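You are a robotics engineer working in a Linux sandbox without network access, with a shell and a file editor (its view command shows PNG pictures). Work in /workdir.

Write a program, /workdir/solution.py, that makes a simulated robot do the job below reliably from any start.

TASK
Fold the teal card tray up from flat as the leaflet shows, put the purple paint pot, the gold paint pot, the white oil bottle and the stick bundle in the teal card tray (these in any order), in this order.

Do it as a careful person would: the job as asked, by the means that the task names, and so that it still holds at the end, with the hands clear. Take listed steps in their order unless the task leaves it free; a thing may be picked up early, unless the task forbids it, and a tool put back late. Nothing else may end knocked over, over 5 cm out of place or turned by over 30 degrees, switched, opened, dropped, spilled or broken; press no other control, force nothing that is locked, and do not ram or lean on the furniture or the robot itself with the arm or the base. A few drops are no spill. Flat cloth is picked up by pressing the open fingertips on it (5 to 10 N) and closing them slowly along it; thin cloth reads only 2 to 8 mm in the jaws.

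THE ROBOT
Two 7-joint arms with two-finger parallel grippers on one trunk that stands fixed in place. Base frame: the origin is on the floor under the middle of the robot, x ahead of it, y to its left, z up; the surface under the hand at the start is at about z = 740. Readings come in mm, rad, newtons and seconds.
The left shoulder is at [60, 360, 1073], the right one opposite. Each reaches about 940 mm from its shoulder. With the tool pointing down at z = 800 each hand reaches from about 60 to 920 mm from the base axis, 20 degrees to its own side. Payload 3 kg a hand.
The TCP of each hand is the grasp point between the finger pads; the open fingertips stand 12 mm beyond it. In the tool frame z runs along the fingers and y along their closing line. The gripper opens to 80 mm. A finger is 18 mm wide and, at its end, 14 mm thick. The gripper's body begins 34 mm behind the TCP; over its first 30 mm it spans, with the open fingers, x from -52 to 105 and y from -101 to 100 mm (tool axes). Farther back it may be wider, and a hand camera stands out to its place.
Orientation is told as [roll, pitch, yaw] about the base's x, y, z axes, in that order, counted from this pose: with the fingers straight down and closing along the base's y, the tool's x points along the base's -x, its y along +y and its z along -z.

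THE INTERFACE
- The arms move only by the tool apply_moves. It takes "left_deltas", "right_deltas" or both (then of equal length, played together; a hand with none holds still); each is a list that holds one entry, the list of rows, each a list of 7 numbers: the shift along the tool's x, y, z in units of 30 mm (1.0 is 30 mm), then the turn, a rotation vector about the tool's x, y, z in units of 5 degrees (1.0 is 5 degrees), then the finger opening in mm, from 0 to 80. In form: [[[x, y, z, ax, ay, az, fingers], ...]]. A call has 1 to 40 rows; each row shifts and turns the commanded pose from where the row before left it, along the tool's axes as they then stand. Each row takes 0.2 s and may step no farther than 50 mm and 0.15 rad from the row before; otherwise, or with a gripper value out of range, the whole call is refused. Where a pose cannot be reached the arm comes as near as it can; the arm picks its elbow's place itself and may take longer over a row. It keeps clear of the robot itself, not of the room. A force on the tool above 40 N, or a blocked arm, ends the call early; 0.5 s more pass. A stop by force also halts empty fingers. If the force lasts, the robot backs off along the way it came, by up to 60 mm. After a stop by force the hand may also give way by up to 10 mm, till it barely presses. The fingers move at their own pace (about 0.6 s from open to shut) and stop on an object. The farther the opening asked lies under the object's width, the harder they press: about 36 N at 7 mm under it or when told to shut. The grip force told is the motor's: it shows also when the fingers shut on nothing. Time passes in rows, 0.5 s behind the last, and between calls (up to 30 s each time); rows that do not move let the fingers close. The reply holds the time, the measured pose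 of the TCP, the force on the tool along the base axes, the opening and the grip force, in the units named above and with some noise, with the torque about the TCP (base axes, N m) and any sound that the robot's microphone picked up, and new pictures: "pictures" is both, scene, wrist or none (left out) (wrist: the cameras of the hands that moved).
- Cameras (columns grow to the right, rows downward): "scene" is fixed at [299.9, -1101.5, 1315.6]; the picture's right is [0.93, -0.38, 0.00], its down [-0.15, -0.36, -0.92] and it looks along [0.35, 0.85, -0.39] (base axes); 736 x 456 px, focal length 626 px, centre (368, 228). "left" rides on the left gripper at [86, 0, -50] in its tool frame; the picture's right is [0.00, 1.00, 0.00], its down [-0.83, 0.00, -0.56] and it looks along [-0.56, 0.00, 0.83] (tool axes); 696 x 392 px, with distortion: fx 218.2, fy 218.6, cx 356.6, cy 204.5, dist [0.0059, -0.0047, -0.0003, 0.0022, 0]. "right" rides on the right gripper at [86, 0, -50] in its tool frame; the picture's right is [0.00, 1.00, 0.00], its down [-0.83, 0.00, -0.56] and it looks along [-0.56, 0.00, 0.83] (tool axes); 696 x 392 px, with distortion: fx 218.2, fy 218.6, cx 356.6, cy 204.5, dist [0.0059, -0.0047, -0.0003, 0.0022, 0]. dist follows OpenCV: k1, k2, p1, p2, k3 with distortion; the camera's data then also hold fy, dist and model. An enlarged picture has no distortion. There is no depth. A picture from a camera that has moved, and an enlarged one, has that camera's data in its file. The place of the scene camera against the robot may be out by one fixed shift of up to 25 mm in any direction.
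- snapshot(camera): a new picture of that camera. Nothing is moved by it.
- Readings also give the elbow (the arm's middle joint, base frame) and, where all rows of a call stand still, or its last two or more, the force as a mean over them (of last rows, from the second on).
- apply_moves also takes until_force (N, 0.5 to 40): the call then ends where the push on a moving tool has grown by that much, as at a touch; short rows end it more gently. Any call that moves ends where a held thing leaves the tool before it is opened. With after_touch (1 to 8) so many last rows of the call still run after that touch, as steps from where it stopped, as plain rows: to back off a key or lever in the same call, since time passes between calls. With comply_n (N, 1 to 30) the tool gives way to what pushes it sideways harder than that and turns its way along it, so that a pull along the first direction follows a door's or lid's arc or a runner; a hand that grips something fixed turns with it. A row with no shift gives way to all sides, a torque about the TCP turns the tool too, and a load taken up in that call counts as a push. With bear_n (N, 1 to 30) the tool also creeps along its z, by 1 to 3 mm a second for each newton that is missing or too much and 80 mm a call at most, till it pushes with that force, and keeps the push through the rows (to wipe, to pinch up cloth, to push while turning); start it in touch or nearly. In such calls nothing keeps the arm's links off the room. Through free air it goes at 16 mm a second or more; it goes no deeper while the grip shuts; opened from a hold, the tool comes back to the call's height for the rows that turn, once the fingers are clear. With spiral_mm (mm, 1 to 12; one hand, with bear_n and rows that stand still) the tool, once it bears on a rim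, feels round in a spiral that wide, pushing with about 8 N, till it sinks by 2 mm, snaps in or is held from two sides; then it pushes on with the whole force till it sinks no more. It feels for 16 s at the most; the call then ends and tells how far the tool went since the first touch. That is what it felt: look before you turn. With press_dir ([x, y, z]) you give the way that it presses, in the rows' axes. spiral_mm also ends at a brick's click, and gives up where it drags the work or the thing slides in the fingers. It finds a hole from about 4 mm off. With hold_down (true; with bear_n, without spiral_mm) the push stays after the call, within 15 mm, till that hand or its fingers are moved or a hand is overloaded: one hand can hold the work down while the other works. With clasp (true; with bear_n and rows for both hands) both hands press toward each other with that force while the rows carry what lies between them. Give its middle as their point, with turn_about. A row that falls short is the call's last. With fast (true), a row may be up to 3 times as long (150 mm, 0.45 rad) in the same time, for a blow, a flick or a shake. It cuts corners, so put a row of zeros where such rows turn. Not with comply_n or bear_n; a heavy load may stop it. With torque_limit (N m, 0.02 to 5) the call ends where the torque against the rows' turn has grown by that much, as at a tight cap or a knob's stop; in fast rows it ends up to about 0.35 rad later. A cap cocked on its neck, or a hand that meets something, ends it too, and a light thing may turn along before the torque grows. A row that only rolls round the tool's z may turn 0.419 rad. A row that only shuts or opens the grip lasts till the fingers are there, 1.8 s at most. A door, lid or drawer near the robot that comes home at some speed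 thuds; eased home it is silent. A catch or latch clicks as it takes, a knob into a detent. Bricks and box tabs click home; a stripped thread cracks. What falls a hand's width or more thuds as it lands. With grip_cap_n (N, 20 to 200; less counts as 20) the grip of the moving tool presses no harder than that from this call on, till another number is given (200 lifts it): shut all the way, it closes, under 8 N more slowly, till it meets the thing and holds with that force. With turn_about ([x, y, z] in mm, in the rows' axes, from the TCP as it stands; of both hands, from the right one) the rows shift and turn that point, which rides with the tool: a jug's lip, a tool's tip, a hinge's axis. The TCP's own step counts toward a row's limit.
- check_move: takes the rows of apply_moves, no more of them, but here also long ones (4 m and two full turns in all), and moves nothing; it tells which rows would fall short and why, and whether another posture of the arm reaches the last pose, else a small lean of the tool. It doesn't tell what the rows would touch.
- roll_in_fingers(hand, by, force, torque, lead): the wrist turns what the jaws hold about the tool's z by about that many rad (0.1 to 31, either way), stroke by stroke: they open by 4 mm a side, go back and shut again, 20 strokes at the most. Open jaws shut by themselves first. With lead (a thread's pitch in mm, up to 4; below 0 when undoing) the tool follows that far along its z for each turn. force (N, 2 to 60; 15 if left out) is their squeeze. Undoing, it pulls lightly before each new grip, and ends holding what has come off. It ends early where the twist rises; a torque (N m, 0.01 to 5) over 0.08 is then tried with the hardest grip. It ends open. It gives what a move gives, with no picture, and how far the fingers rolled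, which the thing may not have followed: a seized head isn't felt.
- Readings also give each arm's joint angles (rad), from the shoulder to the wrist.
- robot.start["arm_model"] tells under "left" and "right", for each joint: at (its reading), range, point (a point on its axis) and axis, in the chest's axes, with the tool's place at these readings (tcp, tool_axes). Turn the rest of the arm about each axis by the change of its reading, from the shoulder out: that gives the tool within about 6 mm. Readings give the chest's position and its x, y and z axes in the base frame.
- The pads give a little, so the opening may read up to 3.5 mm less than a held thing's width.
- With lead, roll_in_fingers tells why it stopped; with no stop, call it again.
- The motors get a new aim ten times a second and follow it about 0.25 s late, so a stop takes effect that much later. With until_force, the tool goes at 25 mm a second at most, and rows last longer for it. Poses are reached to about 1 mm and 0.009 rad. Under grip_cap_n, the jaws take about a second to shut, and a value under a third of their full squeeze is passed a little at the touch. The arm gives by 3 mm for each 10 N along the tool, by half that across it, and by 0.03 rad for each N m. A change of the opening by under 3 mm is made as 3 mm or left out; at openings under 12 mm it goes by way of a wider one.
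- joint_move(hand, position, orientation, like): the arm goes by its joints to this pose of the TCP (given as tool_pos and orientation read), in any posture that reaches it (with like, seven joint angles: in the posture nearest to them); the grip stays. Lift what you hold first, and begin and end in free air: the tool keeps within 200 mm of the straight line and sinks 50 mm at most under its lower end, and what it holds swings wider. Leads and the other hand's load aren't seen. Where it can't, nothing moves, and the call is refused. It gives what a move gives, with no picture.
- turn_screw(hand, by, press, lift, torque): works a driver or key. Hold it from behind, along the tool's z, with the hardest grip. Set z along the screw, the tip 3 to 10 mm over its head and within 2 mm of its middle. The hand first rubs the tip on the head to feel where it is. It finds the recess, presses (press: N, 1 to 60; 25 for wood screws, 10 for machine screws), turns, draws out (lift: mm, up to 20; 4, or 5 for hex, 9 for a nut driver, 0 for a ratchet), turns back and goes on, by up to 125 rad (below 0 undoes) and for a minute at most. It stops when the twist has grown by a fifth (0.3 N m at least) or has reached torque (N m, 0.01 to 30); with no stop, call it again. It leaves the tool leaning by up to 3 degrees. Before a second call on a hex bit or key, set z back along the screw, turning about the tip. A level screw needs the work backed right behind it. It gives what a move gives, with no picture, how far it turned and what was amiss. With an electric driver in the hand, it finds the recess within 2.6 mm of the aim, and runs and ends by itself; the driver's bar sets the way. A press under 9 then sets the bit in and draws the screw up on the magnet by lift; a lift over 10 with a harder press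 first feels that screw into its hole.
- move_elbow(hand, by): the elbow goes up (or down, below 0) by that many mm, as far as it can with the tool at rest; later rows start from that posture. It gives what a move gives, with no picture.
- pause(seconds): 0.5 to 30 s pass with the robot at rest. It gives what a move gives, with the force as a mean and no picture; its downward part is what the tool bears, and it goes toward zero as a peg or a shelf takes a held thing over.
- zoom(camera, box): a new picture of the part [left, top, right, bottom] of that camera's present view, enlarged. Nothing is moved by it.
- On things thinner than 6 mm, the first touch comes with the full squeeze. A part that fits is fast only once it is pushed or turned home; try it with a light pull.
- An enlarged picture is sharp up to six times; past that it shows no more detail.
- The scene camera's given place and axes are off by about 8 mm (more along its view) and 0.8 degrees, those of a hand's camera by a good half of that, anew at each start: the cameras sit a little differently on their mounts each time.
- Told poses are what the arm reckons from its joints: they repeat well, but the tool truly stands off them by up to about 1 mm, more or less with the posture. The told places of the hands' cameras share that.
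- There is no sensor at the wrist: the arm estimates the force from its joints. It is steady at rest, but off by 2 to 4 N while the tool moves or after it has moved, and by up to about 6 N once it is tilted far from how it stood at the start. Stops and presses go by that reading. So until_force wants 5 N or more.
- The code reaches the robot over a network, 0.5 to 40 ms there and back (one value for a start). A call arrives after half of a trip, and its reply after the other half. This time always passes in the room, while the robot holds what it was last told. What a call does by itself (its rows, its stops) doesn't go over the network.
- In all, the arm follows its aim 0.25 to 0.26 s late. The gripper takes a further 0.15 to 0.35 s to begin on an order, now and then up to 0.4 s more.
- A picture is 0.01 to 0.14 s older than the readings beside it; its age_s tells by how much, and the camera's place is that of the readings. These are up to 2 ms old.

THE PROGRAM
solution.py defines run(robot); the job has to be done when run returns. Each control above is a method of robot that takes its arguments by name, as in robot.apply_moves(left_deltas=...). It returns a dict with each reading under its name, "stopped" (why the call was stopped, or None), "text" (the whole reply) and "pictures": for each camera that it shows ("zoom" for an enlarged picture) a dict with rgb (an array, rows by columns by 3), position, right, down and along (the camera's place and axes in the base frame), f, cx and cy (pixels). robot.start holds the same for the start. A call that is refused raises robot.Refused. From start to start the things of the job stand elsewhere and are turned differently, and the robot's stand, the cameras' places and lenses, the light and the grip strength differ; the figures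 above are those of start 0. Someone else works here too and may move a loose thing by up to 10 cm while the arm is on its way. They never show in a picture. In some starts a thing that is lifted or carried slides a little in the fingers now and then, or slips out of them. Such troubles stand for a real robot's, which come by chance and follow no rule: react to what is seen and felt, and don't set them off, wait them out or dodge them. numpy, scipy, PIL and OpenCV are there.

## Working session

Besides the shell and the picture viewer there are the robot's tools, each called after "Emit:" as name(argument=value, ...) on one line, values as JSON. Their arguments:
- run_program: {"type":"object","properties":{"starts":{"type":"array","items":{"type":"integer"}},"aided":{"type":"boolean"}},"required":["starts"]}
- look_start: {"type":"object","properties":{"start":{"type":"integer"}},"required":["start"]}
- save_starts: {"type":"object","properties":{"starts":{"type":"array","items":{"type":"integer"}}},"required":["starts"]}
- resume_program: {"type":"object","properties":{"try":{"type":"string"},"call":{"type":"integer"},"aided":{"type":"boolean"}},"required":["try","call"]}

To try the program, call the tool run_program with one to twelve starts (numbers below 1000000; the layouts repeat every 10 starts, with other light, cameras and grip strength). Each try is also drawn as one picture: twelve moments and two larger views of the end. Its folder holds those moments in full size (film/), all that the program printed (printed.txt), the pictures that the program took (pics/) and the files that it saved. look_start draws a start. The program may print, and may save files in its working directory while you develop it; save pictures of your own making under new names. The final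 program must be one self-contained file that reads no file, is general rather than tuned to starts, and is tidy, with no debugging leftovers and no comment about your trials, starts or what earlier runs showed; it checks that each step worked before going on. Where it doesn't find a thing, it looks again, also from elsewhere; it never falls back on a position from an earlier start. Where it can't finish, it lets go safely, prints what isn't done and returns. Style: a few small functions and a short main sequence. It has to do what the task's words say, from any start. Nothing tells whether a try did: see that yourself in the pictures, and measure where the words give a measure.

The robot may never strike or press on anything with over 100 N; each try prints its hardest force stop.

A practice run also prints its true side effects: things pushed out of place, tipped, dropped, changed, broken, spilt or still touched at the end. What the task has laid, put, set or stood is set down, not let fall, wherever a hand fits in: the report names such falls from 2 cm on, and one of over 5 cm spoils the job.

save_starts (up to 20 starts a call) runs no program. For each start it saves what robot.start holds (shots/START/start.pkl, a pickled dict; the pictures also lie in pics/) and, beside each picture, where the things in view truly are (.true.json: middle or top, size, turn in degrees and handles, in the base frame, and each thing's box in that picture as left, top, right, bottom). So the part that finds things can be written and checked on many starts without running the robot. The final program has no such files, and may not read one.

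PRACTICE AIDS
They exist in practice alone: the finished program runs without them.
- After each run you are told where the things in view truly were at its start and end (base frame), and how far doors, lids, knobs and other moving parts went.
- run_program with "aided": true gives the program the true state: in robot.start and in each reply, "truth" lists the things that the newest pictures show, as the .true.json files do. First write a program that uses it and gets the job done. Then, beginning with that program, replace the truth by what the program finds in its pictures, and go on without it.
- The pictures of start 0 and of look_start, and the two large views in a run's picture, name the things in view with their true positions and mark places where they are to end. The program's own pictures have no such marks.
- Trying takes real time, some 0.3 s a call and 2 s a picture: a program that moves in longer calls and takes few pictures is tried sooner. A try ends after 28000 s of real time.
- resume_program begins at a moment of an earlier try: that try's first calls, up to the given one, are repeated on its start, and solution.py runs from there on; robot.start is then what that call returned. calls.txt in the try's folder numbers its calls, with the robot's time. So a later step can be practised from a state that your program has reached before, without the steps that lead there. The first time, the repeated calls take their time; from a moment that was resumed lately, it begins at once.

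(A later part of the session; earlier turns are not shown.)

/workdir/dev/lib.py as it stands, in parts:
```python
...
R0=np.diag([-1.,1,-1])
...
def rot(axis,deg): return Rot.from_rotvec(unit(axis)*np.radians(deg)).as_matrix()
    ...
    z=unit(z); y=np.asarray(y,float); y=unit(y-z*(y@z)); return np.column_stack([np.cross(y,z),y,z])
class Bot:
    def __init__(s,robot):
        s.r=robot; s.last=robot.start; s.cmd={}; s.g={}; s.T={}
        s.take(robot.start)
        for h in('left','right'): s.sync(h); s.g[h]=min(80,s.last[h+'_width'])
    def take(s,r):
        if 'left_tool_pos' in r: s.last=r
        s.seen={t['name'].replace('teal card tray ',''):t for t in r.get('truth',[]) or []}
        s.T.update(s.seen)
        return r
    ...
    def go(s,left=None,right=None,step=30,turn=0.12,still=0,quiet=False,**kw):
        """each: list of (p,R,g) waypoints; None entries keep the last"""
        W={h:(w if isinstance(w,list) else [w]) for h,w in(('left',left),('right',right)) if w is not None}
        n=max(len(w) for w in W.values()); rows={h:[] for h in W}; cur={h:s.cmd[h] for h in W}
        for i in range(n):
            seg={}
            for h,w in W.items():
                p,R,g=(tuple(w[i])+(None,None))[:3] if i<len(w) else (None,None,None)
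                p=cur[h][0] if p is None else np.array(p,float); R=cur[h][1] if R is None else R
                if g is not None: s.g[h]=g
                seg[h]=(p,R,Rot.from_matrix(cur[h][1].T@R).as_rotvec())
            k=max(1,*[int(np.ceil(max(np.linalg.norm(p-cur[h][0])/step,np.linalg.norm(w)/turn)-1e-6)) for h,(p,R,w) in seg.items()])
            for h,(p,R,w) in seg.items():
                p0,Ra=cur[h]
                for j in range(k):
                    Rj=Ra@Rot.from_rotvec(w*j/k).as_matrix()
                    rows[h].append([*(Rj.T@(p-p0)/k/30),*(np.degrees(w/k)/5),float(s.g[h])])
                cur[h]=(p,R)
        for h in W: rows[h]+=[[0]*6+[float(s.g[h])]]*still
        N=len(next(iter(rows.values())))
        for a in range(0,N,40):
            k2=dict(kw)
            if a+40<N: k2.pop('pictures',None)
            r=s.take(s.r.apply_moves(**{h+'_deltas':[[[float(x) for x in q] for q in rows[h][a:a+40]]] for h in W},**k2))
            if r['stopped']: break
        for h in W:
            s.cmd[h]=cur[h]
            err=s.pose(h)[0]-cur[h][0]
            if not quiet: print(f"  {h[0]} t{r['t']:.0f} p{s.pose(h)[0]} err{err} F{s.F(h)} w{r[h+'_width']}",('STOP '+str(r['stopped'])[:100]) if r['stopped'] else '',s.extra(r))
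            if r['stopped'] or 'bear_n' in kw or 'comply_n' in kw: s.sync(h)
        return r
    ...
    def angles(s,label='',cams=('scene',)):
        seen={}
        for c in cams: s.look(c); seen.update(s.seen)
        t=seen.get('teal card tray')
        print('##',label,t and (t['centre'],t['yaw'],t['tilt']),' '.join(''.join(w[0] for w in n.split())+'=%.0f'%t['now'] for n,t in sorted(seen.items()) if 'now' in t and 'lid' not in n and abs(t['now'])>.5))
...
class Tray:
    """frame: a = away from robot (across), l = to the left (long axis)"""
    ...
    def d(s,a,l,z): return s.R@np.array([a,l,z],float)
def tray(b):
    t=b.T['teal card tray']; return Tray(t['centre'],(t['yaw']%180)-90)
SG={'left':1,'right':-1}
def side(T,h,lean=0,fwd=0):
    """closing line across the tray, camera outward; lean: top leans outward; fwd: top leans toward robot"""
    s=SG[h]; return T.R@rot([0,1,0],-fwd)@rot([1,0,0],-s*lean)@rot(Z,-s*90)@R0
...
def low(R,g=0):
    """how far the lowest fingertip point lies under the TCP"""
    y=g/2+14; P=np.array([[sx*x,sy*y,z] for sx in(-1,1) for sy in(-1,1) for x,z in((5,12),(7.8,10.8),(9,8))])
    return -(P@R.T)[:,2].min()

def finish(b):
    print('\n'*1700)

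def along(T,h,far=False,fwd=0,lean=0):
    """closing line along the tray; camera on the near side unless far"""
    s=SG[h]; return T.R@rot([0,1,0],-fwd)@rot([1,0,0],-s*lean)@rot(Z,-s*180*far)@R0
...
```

View /workdir/pics/a.png

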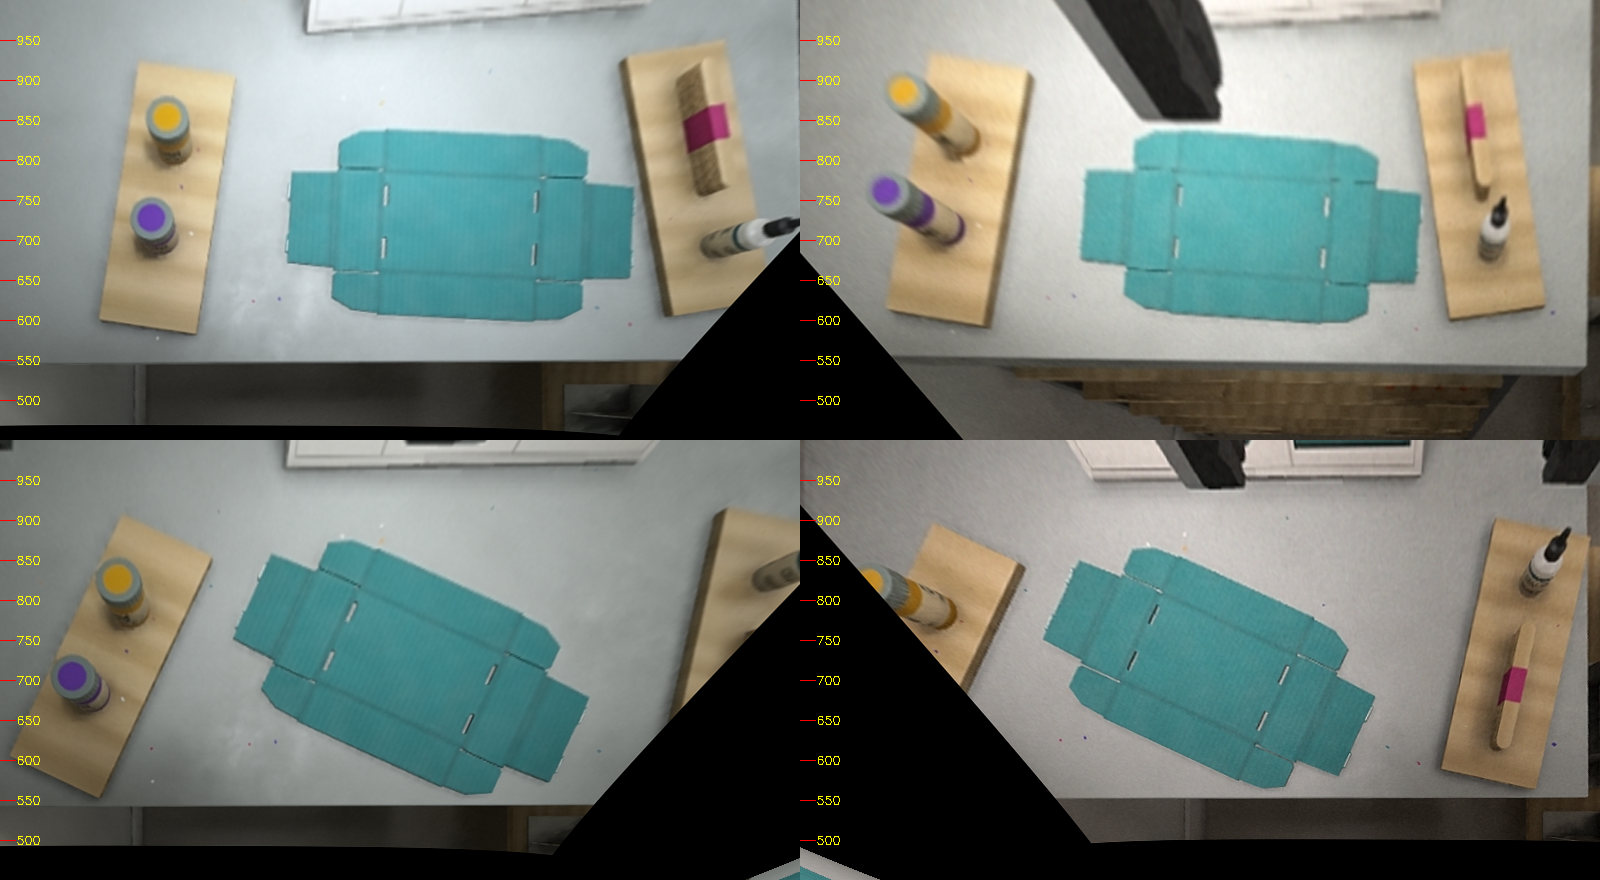

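```bash
cd /workdir/dev; cat > st.py <<'E'
def inward(T,h,lean=0):
    s=SG[h]; return T.R@rot([1,0,0],-s*lean)@rot(Z,s*90)@R0
def tip_pts(g=0):
    y=g/2+14; return np.array([[sx*x,sy*y,z] for sx in(-1,1) for sy in(-1,1) for x,z in((5,12),(7.8,10.8),(9,8))])
def touch(pt,R,n,g=0,soft=1.5):
    """TCP such that the fingertip's foremost part along n lies at pt"""
    P=tip_pts(g)@R.T; d=P@n; w=np.exp((d-d.max())/soft); c=w@P/w.sum()
    return np.asarray(pt)-c-n*(d.max()-c@n)
def park(b,h,g=80):
    p,R=b.cmd[h]
    b.go(**{h:[(np.r_[p[:2],max(p[2],900)],None,None),([560,SG[h]*300,960],side(Tray([0,0],0),h),g)]},quiet=True)
def drag(b,T,T2,h):
    R=lambda T:along(T,h)
    b.go(**{h:[(T.p(0,0,120),R(T),80),(T.p(0,0,20),R(T),80)]},still=1,quiet=True)
    b.go(**{h:(T.p(0,0,15-4),)},step=2,still=2)
    b.go(**{h:(T2.p(0,0,15-4),R(T2))},step=5,turn=.03,still=2)
    b.go(**{h:(T2.p(0,0,150),)},quiet=True)
def fold_wall(b,T,hold,push):
    s=SG[hold]; R=inward(T,hold,25); L=-s*30
    b.go(**{hold:[(T.p(8,s*170,140),R,50),(T.p(8,s*170,8+low(R,50)),R,50)]},still=1,quiet=True)
    b.go(**{hold:(T.p(8,s*170,-3+low(R,50)),)},step=2,still=2)
    def at(th,r=42):
        t=np.radians(th); R=side(T,push,0,np.clip(110-th,0,90)); n=T.d(np.sin(t),0,np.cos(t))
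        return touch(T.p(-61.5-r*np.cos(t),L,1.5+r*np.sin(t))-1.5*n,R,n),R,0
    p,R,_=at(-20)
    b.go(**{push:[(p+[-30,0,180],side(T,push,0,30),0),(p+[-50,0,40],R,0),(p+[-40,0,0],R,0),(p,R,0)]},still=1)
    b.go(**{push:[at(th) for th in range(-15,151,5)]},step=6,still=2); b.angles('pushed')
    b.take(b.r.pause(seconds=10)); b.angles('dwelt')
    b.go(**{push:[at(th) for th in range(150,69,-10)]},step=10,quiet=True)
    b.go(**{push:(b.cmd[push][0]+[-15,0,90],)},quiet=True)
    b.go(**{hold:(b.cmd[hold][0]+[0,0,110],)},quiet=True); b.angles('wall')
def grip_wall(b,T,h,sa,l,R,z=30):
    b.go(**{h:[(T.p(sa*62.5,l,130),R,36),(T.p(sa*62.5,l,z),R,36)]},step=20,still=1,quiet=True)
    b.go(**{h:(None,None,0)},still=5)
def let_go(b,h,g=30):
    b.go(**{h:(None,None,g)},still=4,quiet=True); b.go(**{h:(b.cmd[h][0]+[0,0,100],)},quiet=True)
def turn(b,T,T2,h):
    s=SG[h]; grip_wall(b,T,h,-1,0,inward(T,h))
    def at(c,deg,z,tilt=0):
        U=Tray(c,deg); return U.p(-62.5,0,30+z),U.R@rot([0,1,0],-tilt)@U.R.T@inward(U,h),0
    mid=T.c[:2]+[70,0]
    b.go(**{h:[at(T.c,T.deg,2,4),at(mid,T.deg,20,6)]},step=10,still=1); b.angles('lifted')
    b.go(**{h:[at(mid,d,20,6) for d in np.linspace(T.deg,-s*180,19)]},step=10,still=1); b.angles('turned')
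    b.go(**{h:[at(T2.c,-s*180,10,4),at(T2.c,-s*180,0,0)]},step=6,still=2)
    let_go(b,h); b.angles('set down')
def fold_ear(b,T,push,sa,top=150):
    s=SG[push]; R=side(T,push)
    def at(th,r=33):
        t=np.radians(th); u=np.array([-sa*np.sin(t),s*np.cos(t)]); n=np.array([sa*np.cos(t),s*np.sin(t)])
        c=np.array([sa*61.5,s*94.5])+r*u+(14*abs(n[0])+9*abs(n[1])+1.5)*n
        return T.p(*c,34),R,0
    p=at(-25)[0]
    b.go(**{push:[(p+[0,0,90],R,0),(p,R,0)]},step=20,still=1)
    b.go(**{push:[at(th) for th in range(-20,top+1,10)]},step=7,still=2); b.angles('ear pushed')
    b.take(b.r.pause(seconds=10))
    b.go(**{push:[at(th) for th in range(top,69,-10)]},step=10,quiet=True)
    b.go(**{push:(b.cmd[push][0]+[0,0,90],)},quiet=True); b.angles('ear')
OTHER={'left':'right','right':'left'}
E
cat > e8.py <<'E'
def run(robot):
    b=Bot(robot); b.angles('s'); G=Tray([588,-45],0)
    park(b,'right')
    for i in range(3):
        T=tray(b)
        if np.linalg.norm(T.c-G.c)<3 and abs(T.deg)<1.5: break
        drag(b,T,G,'left'); b.angles('drag')
    park(b,'left',0)
    fold_wall(b,tray(b),'right','left'); park(b,'left')
    turn(b,tray(b),G,'right')
    fold_wall(b,tray(b),'right','left')
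    finish(b)
E
./mk lib.py st.py e8.py
```

```text
(no output)
```

Emit:
run_program(starts=[7], aided=true)

```text
start 7: the program ran to its end; ended at 139 s after 51 calls; force stops 0; side effects: none; picture: runs/015_start7/film.png
truly, at the start (base frame, mm): teal card tray middle [718.0, -61.0, 741.0], turned -93.0 degrees; purple paint pot middle [702.0, 305.0, 771.0], turned -99.0 degrees; teal card tray inside top [722.0, -61.0, 743.0], turned -93.0 degrees; gold paint pot middle [811.0, 288.0, 771.0], turned -99.0 degrees; white oil bottle middle [686.0, -358.0, 781.0], turned -81.0 degrees; stick bundle middle [819.0, -336.0, 759.0], turned 9.0 degrees; teal card tray left inner wall middle [728.0, 123.0, 741.0], turned to 0.0 degrees (shut 90.0, open 0.0); teal card tray left front ear middle [638.0, 65.0, 741.0], turned to 0.0 degrees (shut 90.0, open 0.0); pot board middle [752.0, 297.0, 744.0], turned -99.0 degrees; teal card tray left wall top middle [726.0, 93.0, 741.0], turned to 0.0 degrees (shut 90.0, open 0.0); teal card tray left outer wall middle [724.0, 64.0, 741.0], turned to 0.0 degrees (shut 90.0, open 0.0); teal card tray right front ear middle [624.0, -178.0, 741.0], turned to 0.0 degrees (shut 90.0, open 0.0); teal card tray left back ear middle [811.0, 56.0, 741.0], turned to 0.0 degrees (shut 90.0, open 0.0); teal card tray right inner wall middle [707.0, -245.0, 741.0], turned to 0.0 degrees (shut 90.0, open 0.0); teal card tray right wall top middle [709.0, -216.0, 741.0], turned to 0.0 degrees (shut 90.0, open 0.0); teal card tray front wall middle [629.0, -56.0, 741.0], turned to 0.0 degrees (shut 90.0, open 0.0)
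truly, at the end (base frame, mm): teal card tray middle [590.0, -46.0, 742.0], turned -90.0 degrees; purple paint pot middle [702.0, 305.0, 771.0], turned -99.0 degrees; teal card tray inside top [594.0, -46.0, 743.0], turned -90.0 degrees; gold paint pot middle [811.0, 288.0, 771.0], turned -99.0 degrees; white oil bottle middle [686.0, -358.0, 781.0], turned -81.0 degrees; stick bundle middle [819.0, -336.0, 759.0], turned 9.0 degrees; teal card tray right wall top middle [590.0, -201.0, 742.0], turned to -0.2 degrees (shut 90.0, open 0.0); teal card tray right inner wall middle [590.0, -231.0, 742.0], turned to 0.2 degrees (shut 90.0, open 0.0); teal card tray right outer wall middle [590.0, -171.0, 742.0], turned to 0.0 degrees (shut 90.0, open 0.0); teal card tray right back ear middle [677.0, -169.0, 742.0], turned to 0.0 degrees (shut 90.0, open 0.0); teal card tray right front ear middle [503.0, -168.0, 742.0], turned to 0.0 degrees (shut 90.0, open 0.0); teal card tray front wall middle [502.0, -46.0, 742.0], turned to 0.0 degrees (shut 90.0, open 0.0); teal card tray back wall middle [678.0, -47.0, 742.0], turned to 0.0 degrees (shut 90.0, open 0.0); teal card tray left front ear middle [504.0, 76.0, 742.0], turned to 0.0 degrees (shut 90.0, open 0.0); sundries board middle [770.0, -344.0, 744.0], turned -81.0 degrees; teal card tray left outer wall middle [591.0, 79.0, 742.0], turned to 0.0 degrees (shut 90.0, open 0.0)
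truly, parts that move: teal card tray left inner wall turns from 90 (shut) to 0 (open) degrees: 0 at the start, 0 to 0 on the way, -0 at the end; teal card tray left front ear turns from 90 (shut) to 0 (open) degrees: 0 at the start, 0 to 0 on the way, 0 at the end; teal card tray left wall top turns from 90 (shut) to 0 (open) degrees: 0 at the start, 0 to 0 on the way, -0 at the end; teal card tray left outer wall turns from 90 (shut) to 0 (open) degrees: 0 at the start, 0 to 0 on the way, 0 at the end; teal card tray right front ear turns from 90 (shut) to 0 (open) degrees: 0 at the start, 0 to 0 on the way, 0 at the end; teal card tray left back ear turns from 90 (shut) to 0 (open) degrees: 0 at the start, 0 to 0 on the way, 0 at the end; teal card tray right inner wall turns from 90 (shut) to 0 (open) degrees: 0 at the start, 0 to 0.2 on the way, 0.2 at the end; teal card tray right wall top turns from 90 (shut) to 0 (open) degrees: 0 at the start, -0.2 to 0 on the way, -0.2 at the end
 w0.0  
## lifted ([590.0, -46.0, 742.0], -90.0, 0) 
  r t93 p[721.9 -45.8 791. ] err[-0.6  0.2  1. ] F[-0.8 -1.2 -3.7] w0.0  
## turned ([590.0, -46.0, 742.0], -90.0, 0) 
  r t97 p[649.7 -44.5 770.8] err[-0.8  0.5  0.8] F[-2.4  1.2 -3.3] w0.0  
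## set down ([590.0, -46.0, 742.0], -90.0, 0) 
  r t109 p[ 597.7 -216.3  757.4] err[-0.3 -0.3  7.3] F[-4.  -1.9 10.8] w50.2  
  l t114 p[391.5 -15.5 770. ] err[-88.6   0.5  58.8] F[-0.6  1.4 -1.1] w0.0  left hand out of reach, approached as far as the arm can: row 23 (row 23: the arm would meet the robot's body; short by 6.0 mm and 0.0 rad)
  l t122 p[464.9 -15.1 828.2] err[-85.    0.9  52.6] F[-1.5 -0.5  0.5] w0.0  
## pushed ([590.0, -46.0, 742.0], -90.0, 0) 
## dwelt ([590.0, -46.0, 742.0], -90.0, 0) 
## wall ([590.0, -46.0, 742.0], -90.0, 0)
```

```bash
cd /workdir; dev/pr | head -30 | cut -c1-260; grep -n "out of reach" runs/015_start7/printed.txt | cut -c1-400
```

```text
## s ([718.0, -61.0, 741.0], -93.0, 0) 
  l t10 p[718.5 -61.6 755.1] err[ 0.5 -0.6  4.1] F[-1.7  2.1  6.6] w80.1  
  l t16 p[589.9 -45.8 754.9] err[ 1.9 -0.8  3.9] F[1.6 0.7 6.7] w80.1  
## drag ([620.0, -52.0, 741.0], -91.0, 0) 
  l t21 p[621.  -52.7 754.9] err[ 1.  -0.7  3.9] F[-2.4  0.8  6.5] w80.1  
  l t24 p[590.9 -45.1 755.1] err[ 2.9 -0.1  4.1] F[1.8 0.1 4.5] w80.1  
## drag ([596.0, -47.0, 741.0], -91.0, 0) 
  l t29 p[596.2 -47.3 754.9] err[ 0.2 -0.3  3.9] F[-2.8  1.3  8.3] w80.1  
  l t30 p[589.5 -46.3 755.2] err[ 1.5 -1.3  4.2] F[ 1.9 -1.2  6.1] w79.9  
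## drag ([590.0, -46.0, 741.0], -90.0, 0) 
  r t45 p[ 598.2 -216.1  757.4] err[ 0.2 -0.1  7.3] F[-7.6 -0.7 14.6] w49.9  
  l t49 p[431.3 -16.4 762.3] err[-48.8  -0.4  51.1] F[-0.9  2.3 -2.6] w0.0  left hand out of reach, approached as far as the arm can: row 21 (row 21: the arm would meet the robot's body; short by 10.0 mm and 0.07 rad)
  l t57 p[505.9 -15.5 819.5] err[-44.    0.5  43.9] F[ 0.5  0.  -0.2] w0.0  
## pushed ([590.0, -46.0, 742.0], -90.0, 0) 
## dwelt ([590.0, -46.0, 742.0], -90.0, 0) 
## wall ([590.0, -46.0, 742.0], -90.0, 0) 
  r t82 p[527.2 -46.5 769.9] err[-0.3 -0.5 -0.1] F[-0.7 -0.1 -2. ] w0.0  
  r t85 p[597.1 -46.1 789.8] err[-0.4 -0.1 -0.2] F[-1.  -2.2 -4.2] w0.0  
## lifted ([590.0, -46.0, 742.0], -90.0, 0) 
  r t93 p[721.9 -45.8 791. ] err[-0.6  0.2  1. ] F[-0.8 -1.2 -3.7] w0.0  
## turned ([590.0, -46.0, 742.0], -90.0, 0) 
  r t97 p[649.7 -44.5 770.8] err[-0.8  0.5  0.8] F[-2.4  1.2 -3.3] w0.0  
## set down ([590.0, -46.0, 742.0], -90.0, 0) 
  r t109 p[ 597.7 -216.3  757.4] err[-0.3 -0.3  7.3] F[-4.  -1.9 10.8] w50.2  
  l t114 p[391.5 -15.5 770. ] err[-88.6   0.5  58.8] F[-0.6  1.4 -1.1] w0.0  left hand out of reach, approached as far as the arm can: row 23 (row 23: the arm would meet the robot's body; short by 6.0 mm and 0.0 rad)
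  l t122 p[464.9 -15.1 828.2] err[-85.    0.9  52.6] F[-1.5 -0.5  0.5] w0.0  
## pushed ([590.0, -46.0, 742.0], -90.0, 0) 
## dwelt ([590.0, -46.0, 742.0], -90.0, 0) 
## wall ([590.0, -46.0, 742.0], -90.0, 0) 
12:  l t49 p[431.3 -16.4 762.3] err[-48.8  -0.4  51.1] F[-0.9  2.3 -2.6] w0.0  left hand out of reach, approached as far as the arm can: row 21 (row 21: the arm would meet the robot's body; short by 10.0 mm and 0.07 rad)
25:  l t114 p[391.5 -15.5 770. ] err[-88.6   0.5  58.8] F[-0.6  1.4 -1.1] w0.0  left hand out of reach, approached as far as the arm can: row 23 (row 23: the arm would meet the robot's body; short by 6.0 mm and 0.0 rad)
```

```bash
cd /workdir/dev; python3 - <<'E'
s=open('lib.py').read()
s=s.replace("            if r['stopped']: break\n","            short='out of reach' in r['text']\n            if r['stopped'] or short: break\n")
s=s.replace("if not quiet: print","if not quiet or short or r['stopped']: print")
s=s.replace("if r['stopped'] or 'bear_n' in kw","if short: raise SystemExit\n            if r['stopped'] or 'bear_n' in kw")
open('lib.py','w').write(s)
s=open('st.py').read()
s=s.replace("np.clip(110-th,0,90)","np.clip(100-th,0,70)")
s=s.replace("[(p+[-30,0,180],side(T,push,0,30),0),(p+[-50,0,40],R,0),(p+[-40,0,0],R,0),(p,R,0)]","[(p+[-10,0,180],side(T,push,0,30),0),(p+[-26,0,50],R,0),(p+[-26,0,0],R,0),(p,R,0)]")
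open('st.py','w').write(s)
E
cat > e9.py <<'E'
def run(robot):
    b=Bot(robot); b.angles('s'); G=Tray([588,-45],0)
    fold_wall(b,tray(b),'right','left'); park(b,'left')
    turn(b,tray(b),G,'right')
    fold_wall(b,tray(b),'right','left')
    finish(b)
E
./mk lib.py st.py e9.py; sed -n 14,24p ../runs/015_start7/calls.txt | cut -c1-150
```

```text
14 29.1 s apply_moves
15 30.4 s apply_moves
16 32.0 s apply_moves
17 32.0 s snapshot
18 35.6 s apply_moves
19 42.5 s apply_moves
20 44.6 s apply_moves
21 49.3 s apply_moves
22 57.0 s apply_moves
23 57.0 s snapshot
24 67.5 s pause
```

Emit:
resume_program(try="runs/015_start7", call=18, aided=true)

```text
start 7: the program ran to its end; ended at 42 s after 2 calls; force stops 0; side effects: none; picture: runs/016_start7/film.png
truly, at the start (base frame, mm): teal card tray middle [718.0, -61.0, 741.0], turned -93.0 degrees; purple paint pot middle [702.0, 305.0, 771.0], turned -99.0 degrees; teal card tray inside top [722.0, -61.0, 743.0], turned -93.0 degrees; gold paint pot middle [811.0, 288.0, 771.0], turned -99.0 degrees; white oil bottle middle [686.0, -358.0, 781.0], turned -81.0 degrees; stick bundle middle [819.0, -336.0, 759.0], turned 9.0 degrees; teal card tray left inner wall middle [728.0, 123.0, 741.0], turned to 0.0 degrees (shut 90.0, open 0.0); teal card tray left front ear middle [638.0, 65.0, 741.0], turned to 0.0 degrees (shut 90.0, open 0.0); pot board middle [752.0, 297.0, 744.0], turned -99.0 degrees; teal card tray left wall top middle [726.0, 93.0, 741.0], turned to 0.0 degrees (shut 90.0, open 0.0); teal card tray left outer wall middle [724.0, 64.0, 741.0], turned to 0.0 degrees (shut 90.0, open 0.0); teal card tray right front ear middle [624.0, -178.0, 741.0], turned to 0.0 degrees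 (shut 90.0, open 0.0); teal card tray left back ear middle [811.0, 56.0, 741.0], turned to 0.0 degrees (shut 90.0, open 0.0); teal card tray right inner wall middle [707.0, -245.0, 741.0], turned to 0.0 degrees (shut 90.0, open 0.0); teal card tray right wall top middle [709.0, -216.0, 741.0], turned to 0.0 degrees (shut 90.0, open 0.0); teal card tray front wall middle [629.0, -56.0, 741.0], turned to 0.0 degrees (shut 90.0, open 0.0)
truly, at the end (base frame, mm): teal card tray middle [590.0, -46.0, 741.0], turned -90.0 degrees; purple paint pot middle [702.0, 305.0, 771.0], turned -99.0 degrees; teal card tray inside top [594.0, -46.0, 743.0], turned -90.0 degrees; gold paint pot middle [811.0, 288.0, 771.0], turned -99.0 degrees; white oil bottle middle [686.0, -358.0, 781.0], turned -81.0 degrees; stick bundle middle [819.0, -336.0, 759.0], turned 9.0 degrees; teal card tray right inner wall middle [590.0, -230.0, 742.0], turned to -0.0 degrees (shut 90.0, open 0.0); teal card tray right wall top middle [590.0, -201.0, 742.0], turned to -0.0 degrees (shut 90.0, open 0.0); teal card tray right outer wall middle [590.0, -171.0, 742.0], turned to 0.0 degrees (shut 90.0, open 0.0); teal card tray right back ear middle [676.0, -168.0, 742.0], turned to 0.0 degrees (shut 90.0, open 0.0); teal card tray right front ear middle [503.0, -168.0, 742.0], turned to 0.0 degrees (shut 90.0, open 0.0); teal card tray back wall middle [678.0, -46.0, 742.0], turned to 0.0 degrees (shut 90.0, open 0.0); teal card tray front wall middle [502.0, -46.0, 742.0], turned to 0.0 degrees (shut 90.0, open 0.0); sundries board middle [770.0, -344.0, 744.0], turned -81.0 degrees; teal card tray left inner wall middle [590.0, 138.0, 742.0], turned to -0.0 degrees (shut 90.0, open 0.0); pot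 board middle [752.0, 297.0, 744.0], turned -99.0 degrees
truly, parts that move: teal card tray left inner wall turns from 90 (shut) to 0 (open) degrees: 0 at the start, 0 to 0 on the way, -0 at the end; teal card tray left front ear turns from 90 (shut) to 0 (open) degrees: 0 at the start, 0 to 0 on the way, 0 at the end; teal card tray left wall top turns from 90 (shut) to 0 (open) degrees: 0 at the start, 0 to 0 on the way, -0 at the end; teal card tray left outer wall turns from 90 (shut) to 0 (open) degrees: 0 at the start, 0 to 0 on the way, 0 at the end; teal card tray right front ear turns from 90 (shut) to 0 (open) degrees: 0 at the start, 0 to 0 on the way, 0 at the end; teal card tray left back ear turns from 90 (shut) to 0 (open) degrees: 0 at the start, 0 to 0 on the way, 0 at the end; teal card tray right inner wall turns from 90 (shut) to 0 (open) degrees: 0 at the start, 0 to 0 on the way, -0 at the end; teal card tray right wall top turns from 90 (shut) to 0 (open) degrees: 0 at the start, 0 to 0 on the way, -0 at the end
## s ([590.0, -46.0, 741.0], -90.0, 0) 
  r t42 p[ 595.  -218.5  883.9] err[ -3.   -2.5 122.8] F[-1.5 -2.1 -3.4] w49.9  right hand out of reach, approached as far as the arm can: row 27 (row 27: joint 2, 7 at its end (1 is at the shoulder); short by 4.0 mm and 0.122 rad)
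```

```bash
cd /workdir; dev/pr | head -30 | cut -c1-260
```

```text
## s ([590.0, -46.0, 741.0], -90.0, 0) 
  r t42 p[ 595.  -218.5  883.9] err[ -3.   -2.5 122.8] F[-1.5 -2.1 -3.4] w49.9  right hand out of reach, approached as far as the arm can: row 27 (row 27: joint 2, 7 at its end (1 is at the shoulder); short by 4.0 mm and
```

```bash
cd /workdir/dev; python3 - <<'E'
s=open('lib.py').read()
a=s.index("                seg[h]=(p,R,Rot"); e=s.index("        for h in W: rows[h]+=")
s=s[:a]+'''                seg[h]=(p,R,split(cur[h][1],h),split(R,h))
            k=max(1,*[int(np.ceil(max(np.linalg.norm(p-cur[h][0])/step,np.linalg.norm(w1-w0)/turn)-1e-6)) for h,(p,R,w0,w1) in seg.items()])
            for h,(p,R,w0,w1) in seg.items():
                p0,Ra=cur[h]
                for j in range(k):
                    Rb=join(w0+(w1-w0)*(j+1)/k)
                    rows[h].append([*(Ra.T@(p-p0)/k/30),*(Rot.from_matrix(Ra.T@Rb).as_rotvec(degrees=True)/5),float(s.g[h])]); Ra=Rb
                cur[h]=(p,R)
'''+s[e:]
s=s.replace("class Bot:",'''def split(R,h):
    z=-R[:,2]; ax=np.array([-z[1],z[0],0]); n=np.linalg.norm(ax); t=ax/max(n,1e-9)*np.arctan2(n,z[2])
    M=Rot.from_rotvec(-t).as_matrix()@R@R0; s=SG[h]
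    return np.array([t[0],t[1],s*((s*np.arctan2(M[1,0],M[0,0])+4.1)%(2*np.pi)-4.1)])
def join(w): return Rot.from_rotvec([w[0],w[1],0]).as_matrix()@Rot.from_rotvec([0,0,w[2]]).as_matrix()@R0
class Bot:''')
open('lib.py','w').write(s)
E
./mk lib.py st.py e9.py
```

```text
(no output)
```

Emit:
resume_program(try="runs/015_start7", call=18, aided=true)

```text
start 7: the program ran to its end; ended at 92 s after 18 calls; force stops 0; side effects: none; picture: runs/017_start7/film.png
truly, at the start (base frame, mm): teal card tray middle [718.0, -61.0, 741.0], turned -93.0 degrees; purple paint pot middle [702.0, 305.0, 771.0], turned -99.0 degrees; teal card tray inside top [722.0, -61.0, 743.0], turned -93.0 degrees; gold paint pot middle [811.0, 288.0, 771.0], turned -99.0 degrees; white oil bottle middle [686.0, -358.0, 781.0], turned -81.0 degrees; stick bundle middle [819.0, -336.0, 759.0], turned 9.0 degrees; teal card tray left inner wall middle [728.0, 123.0, 741.0], turned to 0.0 degrees (shut 90.0, open 0.0); teal card tray left front ear middle [638.0, 65.0, 741.0], turned to 0.0 degrees (shut 90.0, open 0.0); pot board middle [752.0, 297.0, 744.0], turned -99.0 degrees; teal card tray left wall top middle [726.0, 93.0, 741.0], turned to 0.0 degrees (shut 90.0, open 0.0); teal card tray left outer wall middle [724.0, 64.0, 741.0], turned to 0.0 degrees (shut 90.0, open 0.0); teal card tray right front ear middle [624.0, -178.0, 741.0], turned to 0.0 degrees (shut 90.0, open 0.0); teal card tray left back ear middle [811.0, 56.0, 741.0], turned to 0.0 degrees (shut 90.0, open 0.0); teal card tray right inner wall middle [707.0, -245.0, 741.0], turned to 0.0 degrees (shut 90.0, open 0.0); teal card tray right wall top middle [709.0, -216.0, 741.0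], turned to 0.0 degrees (shut 90.0, open 0.0); teal card tray front wall middle [629.0, -56.0, 741.0], turned to 0.0 degrees (shut 90.0, open 0.0)
truly, at the end (base frame, mm): teal card tray middle [664.0, -72.0, 742.0], turned -114.0 degrees; purple paint pot middle [702.0, 305.0, 771.0], turned -99.0 degrees; teal card tray inside top [668.0, -74.0, 743.0], turned -114.0 degrees; gold paint pot middle [811.0, 288.0, 771.0], turned -99.0 degrees; white oil bottle middle [686.0, -358.0, 781.0], turned -81.0 degrees; stick bundle middle [819.0, -336.0, 759.0], turned 9.0 degrees; teal card tray back wall middle [745.0, -108.0, 742.0], turned to -0.0 degrees (shut 90.0, open 0.0); teal card tray left back ear middle [793.0, 4.0, 742.0], turned to 0.7 degrees (shut 90.0, open 0.0); teal card tray left outer wall middle [715.0, 42.0, 742.0], turned to 0.6 degrees (shut 90.0, open 0.0); teal card tray left wall top middle [727.0, 70.0, 742.0], turned to -0.6 degrees (shut 90.0, open 0.0); teal card tray right back ear middle [694.0, -219.0, 742.0], turned to 1.0 degrees (shut 90.0, open 0.0); teal card tray left inner wall middle [739.0, 96.0, 742.0], turned to -0.4 degrees (shut 90.0, open 0.0); teal card tray right outer wall middle [613.0, -186.0, 742.0], turned to -0.0 degrees (shut 90.0, open 0.0); teal card tray front wall middle [584.0, -36.0, 742.0], turned to 1.0 degrees (shut 90.0, open 0.0); teal card tray left front ear middle [635.0, 75.0, 742.0], turned to 0.1 degrees (shut 90.0, open 0.0); teal card tray right wall top middle [601.0, -213.0, 741.0], turned to 0.0 degrees (shut 90.0, open 0.0)
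truly, parts that move: teal card tray left inner wall turns from 90 (shut) to 0 (open) degrees: 0 at the start, -0.4 to 0 on the way, -0.4 at the end; teal card tray left front ear turns from 90 (shut) to 0 (open) degrees: 0 at the start, 0 to 0.1 on the way, 0.1 at the end; teal card tray left wall top turns from 90 (shut) to 0 (open) degrees: 0 at the start, -0.6 to 0 on the way, -0.6 at the end; teal card tray left outer wall turns from 90 (shut) to 0 (open) degrees: 0 at the start, 0 to 0.6 on the way, 0.6 at the end; teal card tray right front ear turns from 90 (shut) to 0 (open) degrees: 0 at the start, 0 to 4.7 on the way, 1 at the end; teal card tray left back ear turns from 90 (shut) to 0 (open) degrees: 0 at the start, 0 to 0.7 on the way, 0.7 at the end; teal card tray right inner wall turns from 90 (shut) to 0 (open) degrees: 0 at the start, 0 to 0.4 on the way, 0 at the end; teal card tray right wall top turns from 90 (shut) to 0 (open) degrees: 0 at the start, -0.1 to 5.6 on the way, 0 at the end
## s ([590.0, -46.0, 741.0], -90.0, 0) 
  r t45 p[ 598.1 -216.   757.3] err[0.1 0.  7.2] F[-7.5 -0.6 14.1] w50.2  
  l t50 p[478.1 -15.5 714. ] err[ 1.6  0.5 -1. ] F[-1.8  2.2 -1.6] w0.0  
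  l t57 p[552.5 -10.2 773.4] err[ 2.6  5.8 -2.2] F[-3.3 12.6  0.8] w0.0  
## pushed ([664.0, -76.0, 770.0], -114.0, 13) fw=3 rbe=7 rfe=5 row=7 rwt=6
## dwelt ([665.0, -76.0, 770.0], -114.0, 13) fw=3 rbe=7 rfe=5 row=7 rwt=6
## wall ([664.0, -72.0, 742.0], -114.0, 0) fw=1 low=1 rbe=1 rfe=1
  r t82 p[606.6 -46.8 769.9] err[-0.3 -0.2 -0.1] F[ 0.1 -2.2 -1.3] w0.0  
  r t85 p[676.5 -47.1 789.5] err[-0.4 -0.5 -0.5] F[-1.2 -3.  -3.6] w0.0  
## lifted ([664.0, -72.0, 742.0], -114.0, 0) fw=1 lbe=1 low=1 lwt=-1 rbe=1 rfe=1
  r t92 p[794.  -82.1 789. ] err[ -2.5 -10.1  -1. ] F[ 0.3 -2.1 -1.7] w0.0  right hand out of reach, approached as far as the arm can: row 36 (row 36: the arm is stretched; short by 4.0 mm and 0.052 rad)
```

```bash
cd /workdir; ls runs/017_start7/film; dev/mont L 'film/*' 3 0.7 1:7
```

```text
00_32s.png
01_36s.png
02_42s.png
03_57s.png
04_57s.png
05_68s.png
06_68s.png
07_73s.png
08_73s.png
09_85s.png
10_92s.png
11_92s.png
/workdir/runs/017_start7 6
```

View /workdir/pics/a.png

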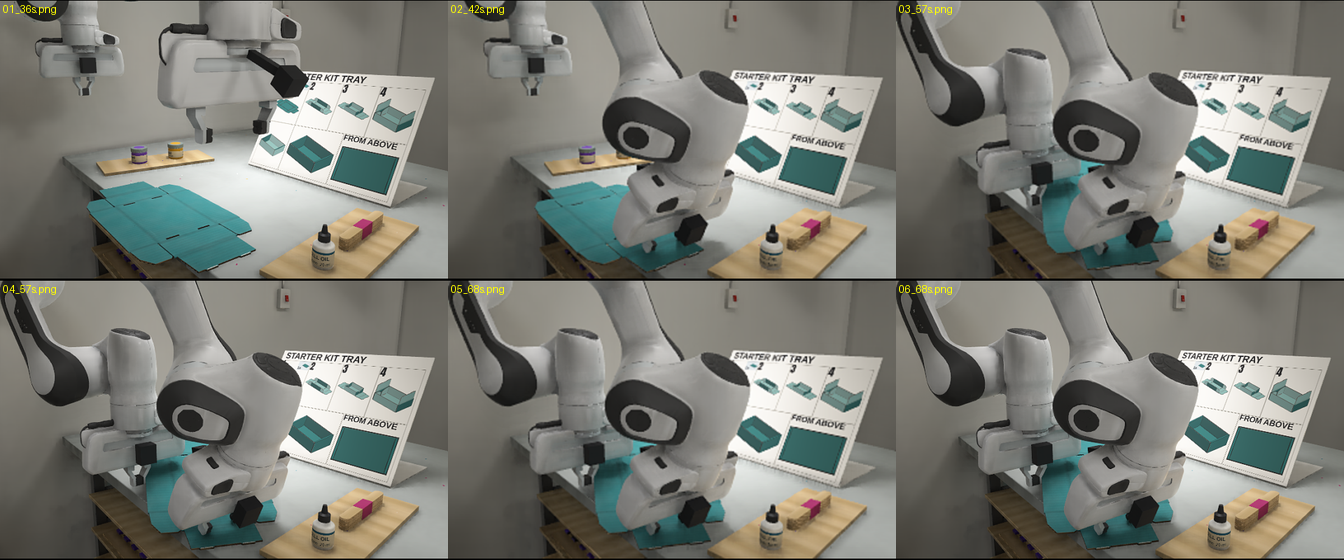

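```bash
cd /workdir/dev; python3 - <<'E'
s=open('st.py').read()
a=s.index("    s=SG[hold]; R=inward(T,hold,25)"); e=s.index("    def at(th,r=42)")
s=s[:a]+'''    s=SG[hold]; R=along(T,hold,fwd=-6); L=-s*80
    b.go(**{hold:[(T.p(12,s*85,140),R,80),(T.p(12,s*85,8+low(R,80)),R,80)]},still=1,quiet=True)
    b.go(**{hold:(T.p(12,s*85,-5+low(R,80)),)},step=2,still=2)
'''+s[e:]
s=s.replace("""    b.go(**{push:[at(th) for th in range(-15,151,5)]},step=6,still=2); b.angles('pushed')""","""    for t0,t1 in((-15,45),(50,90),(95,150)):
        b.go(**{push:[at(th) for th in range(t0,t1+1,5)]},step=6,still=2); b.angles(f'pushed {t1}')""")
open('st.py','w').write(s)
E
./mk lib.py st.py e9.py
```

```text
(no output)
```

Emit:
resume_program(try="runs/015_start7", call=18, aided=true)

```text
start 7: the program ran to its end; ended at 136 s after 42 calls; force stops 0; side effects: none; picture: runs/018_start7/film.png
truly, at the start (base frame, mm): teal card tray middle [718.0, -61.0, 741.0], turned -93.0 degrees; purple paint pot middle [702.0, 305.0, 771.0], turned -99.0 degrees; teal card tray inside top [722.0, -61.0, 743.0], turned -93.0 degrees; gold paint pot middle [811.0, 288.0, 771.0], turned -99.0 degrees; white oil bottle middle [686.0, -358.0, 781.0], turned -81.0 degrees; stick bundle middle [819.0, -336.0, 759.0], turned 9.0 degrees; teal card tray left inner wall middle [728.0, 123.0, 741.0], turned to 0.0 degrees (shut 90.0, open 0.0); teal card tray left front ear middle [638.0, 65.0, 741.0], turned to 0.0 degrees (shut 90.0, open 0.0); pot board middle [752.0, 297.0, 744.0], turned -99.0 degrees; teal card tray left wall top middle [726.0, 93.0, 741.0], turned to 0.0 degrees (shut 90.0, open 0.0); teal card tray left outer wall middle [724.0, 64.0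, 741.0], turned to 0.0 degrees (shut 90.0, open 0.0); teal card tray right front ear middle [624.0, -178.0, 741.0], turned to 0.0 degrees (shut 90.0, open 0.0); teal card tray left back ear middle [811.0, 56.0, 741.0], turned to 0.0 degrees (shut 90.0, open 0.0); teal card tray right inner wall middle [707.0, -245.0, 741.0], turned to 0.0 degrees (shut 90.0, open 0.0); teal card tray right wall top middle [709.0, -216.0, 741.0], turned to 0.0 degrees (shut 90.0, open 0.0); teal card tray front wall middle [629.0, -56.0, 741.0], turned to 0.0 degrees (shut 90.0, open 0.0)
truly, at the end (base frame, mm): teal card tray middle [593.0, -44.0, 742.0], turned 89.0 degrees; purple paint pot middle [702.0, 305.0, 771.0], turned -99.0 degrees; teal card tray inside top [589.0, -44.0, 743.0], turned 89.0 degrees; gold paint pot middle [811.0, 288.0, 771.0], turned -99.0 degrees; white oil bottle middle [686.0, -358.0, 781.0], turned -81.0 degrees; stick bundle middle [819.0, -336.0, 759.0], turned 9.0 degrees; teal card tray left front ear middle [657.0, -167.0, 766.0], turned to -0.9 degrees (shut 90.0, open 0.0); teal card tray left back ear middle [527.0, -165.0, 767.0], turned to -0.7 degrees (shut 90.0, open 0.0); teal card tray left outer wall middle [591.0, -169.0, 741.0], turned to -0.0 degrees (shut 90.0, open 0.0); teal card tray right back ear middle [531.0, 79.0, 767.0], turned to -0.7 degrees (shut 90.0, open 0.0); teal card tray left wall top middle [591.0, -199.0, 742.0], turned to 0.1 degrees (shut 90.0, open 0.0); teal card tray front wall middle [658.0, -45.0, 768.0], turned to 82.7 degrees (shut 90.0, open 0.0); teal card tray back wall middle [529.0, -43.0, 768.0], turned to 83.6 degrees (shut 90.0, open 0.0); teal card tray left inner wall middle [591.0,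 -228.0, 742.0], turned to -0.0 degrees (shut 90.0, open 0.0); teal card tray right outer wall middle [595.0, 81.0, 742.0], turned to 0.0 degrees (shut 90.0, open 0.0); teal card tray right wall top middle [596.0, 111.0, 742.0], turned to 0.1 degrees (shut 90.0, open 0.0)
truly, parts that move: teal card tray left inner wall turns from 90 (shut) to 0 (open) degrees: 0 at the start, 0 to 0 on the way, -0 at the end; teal card tray left front ear turns from 90 (shut) to 0 (open) degrees: 0 at the start, -10.2 to 0 on the way, -0.9 at the end; teal card tray left wall top turns from 90 (shut) to 0 (open) degrees: 0 at the start, 0 to 0.1 on the way, 0.1 at the end; teal card tray left outer wall turns from 90 (shut) to 0 (open) degrees: 0 at the start, 0 to 1.3 on the way, -0 at the end; teal card tray right front ear turns from 90 (shut) to 0 (open) degrees: 0 at the start, -10.2 to 0 on the way, -0.9 at the end; teal card tray left back ear turns from 90 (shut) to 0 (open) degrees: 0 at the start, -13.2 to 0.2 on the way, -0.7 at the end; teal card tray right inner wall turns from 90 (shut) to 0 (open) degrees: 0 at the start, 0 to 0 on the way, -0 at the end; teal card tray right wall top turns from 90 (shut) to 0 (open) degrees: 0 at the start, 0 to 0.1 on the way, 0.1 at the end
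], 90.0, 0) bw=1 fw=83 lfe=-1 rbe=1 rfe=-1
  r t106 p[ 602.2 -128.4  755.5] err[1.2 1.6 8. ] F[-6.9 -4.  16.4] w80.1  
  l t111 p[477.4  35.1 713.9] err[ 1.9  0.1 -1.1] F[-2.   1.1 -1. ] w0.0  
  l t114 p[480.7  35.7 763. ] err[ 0.8  0.7 -1.6] F[-4.9  2.9 -5.8] w0.0  
## pushed 45 ([593.0, -44.0, 745.0], 90.0, 2) bw=32 fw=83 lfe=-1 low=1 rbe=1
  l t117 p[511.   36.1 789.3] err[ 0.9  1.1 -2.2] F[-5.6  1.8 -3.9] w0.0  
## pushed 90 ([594.0, -44.0, 742.0], 89.0, 0) bw=80 fw=83 lfe=-1 rbe=1
  l t120 p[550.4  35.1 778.8] err[1.5 0.1 3.2] F[-5.4  0.8  8.7] w0.0  
## pushed 150 ([595.0, -44.0, 741.0], 89.0, 0) bw=140 fw=83 lbe=-11 lfe=-1 rbe=-11
## dwelt ([595.0, -44.0, 741.0], 89.0, 0) bw=141 fw=83 lbe=-13 lfe=-1 rbe=-13
## wall ([593.0, -44.0, 742.0], 89.0, 0) bw=84 fw=83 lbe=-1 lfe=-1 rbe=-1
```

```bash
cd /workdir; dev/pr | head -16 | cut -c1-260
```

```text
## s ([590.0, -46.0, 741.0], -90.0, 0) 
  r t42 p[ 602.5 -130.3  755.5] err[0.5 0.7 8. ] F[-8.8 -2.9 17.6] w80.1  
  l t47 p[477.9  34.  714.4] err[ 1.4  0.  -0.6] F[-1.5  1.4 -0.4] w0.0  
  l t50 p[481.4  34.7 763.4] err[ 0.5  0.7 -1.2] F[-4.7  3.8 -5.1] w0.0  
## pushed 45 ([594.0, -45.0, 745.0], -91.0, 2) bw=1 fw=31 rbe=1 row=2
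  l t53 p[512.2  35.3 789.8] err[ 1.1  1.3 -1.7] F[-4.   2.1 -3.3] w0.0  
## pushed 90 ([596.0, -45.0, 742.0], -91.0, 0) bw=1 fw=80 rbe=1
  l t56 p[552.1  34.3 779.7] err[2.2 0.3 4.1] F[-3.4  1.8  9.3] w0.0  
## pushed 150 ([596.0, -45.0, 741.0], -91.0, 0) bw=1 fw=139 lfe=-8 rbe=1 rfe=-8
## dwelt ([596.0, -45.0, 741.0], -91.0, 0) bw=1 fw=140 lfe=-10 rbe=1 rfe=-10
## wall ([595.0, -46.0, 742.0], -91.0, 0) bw=1 fw=83 lfe=-1 rbe=1 rfe=-1
  r t82 p[532.1 -44.7 770.6] err[-0.4  0.2  0.6] F[-1.  -1.8 -3. ] w2.9  
  r t84 p[601.9 -44.4 790.4] err[-0.6  0.5  0.4] F[-1.7 -1.2 -3. ] w2.9  
## lifted ([666.0, -45.0, 754.0], -91.0, 7) bw=1 fw=77 lfe=-1 rbe=1 rfe=-1
  r t92 p[727.6 -45.5 789.2] err[ 0.1  0.5 -0.8] F[ 1.2 -2.3 -3.9] w2.9  
## turned ([663.0, -46.0, 753.0], 90.0, 6) bw=1 fw=77 lfe=-1 rbe=1 rfe=-1
```

```bash
cd /workdir/dev; tail -2 ../runs/018_start7/calls.txt; cat >> st.py <<'E'
def ears(b,T,push):
    hold=OTHER[push]
    for sa in (-1,1):
        grip_wall(b,T,hold,sa,SG[hold]*70,side(T,hold))
        fold_ear(b,T,push,sa); let_go(b,hold); b.angles('free'); T=tray(b)
def raise_end(b,T,h):
    s=SG[h]; R=side(T,h,0,70)
    def at(th,r=40,a=-47):
        t=np.radians(th); n=T.d(0,-s*np.sin(t),np.cos(t))
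        p=touch(T.p(a,s*(98+r*np.cos(t)),1.5+r*np.sin(t))-1.5*n,R,n); p[0]=T.p(a-10,0,0)[0]
        return p,R,0
    p=at(-20)[0]
    b.go(**{h:[(p+[-35,0,180],side(T,h,0,30),0),(p+[-35,0,50],R,0),(p+[-35,0,0],R,0),(p,R,0)]},still=1)
    for t0,t1 in((-15,45),(50,85)):
        b.go(**{h:[at(th) for th in range(t0,t1+1,5)]},step=6,still=2); b.angles(f'end {t1}')
    b.go(**{h:[at(th) for th in range(85,20,-10)]},step=10,quiet=True)
    b.go(**{h:(b.cmd[h][0]+[-40,0,0],)},quiet=True); b.go(**{h:(b.cmd[h][0]+[0,0,130],)},quiet=True); b.angles('raised')
E
cat > e10.py <<'E'
def run(robot):
    b=Bot(robot); b.angles('s')
    for h in SG: b.g[h]=0
    ears(b,tray(b),'left'); ears(b,tray(b),'right')
    park(b,'left',0); park(b,'right',0); b.angles('ears'); T=tray(b)
    grip_wall(b,T,'right',1,-70,side(T,'right'))
    raise_end(b,T,'left')
    finish(b)
E
./mk lib.py st.py e10.py
```

```text
59 136.4 s apply_moves
60 136.4 s snapshot
```

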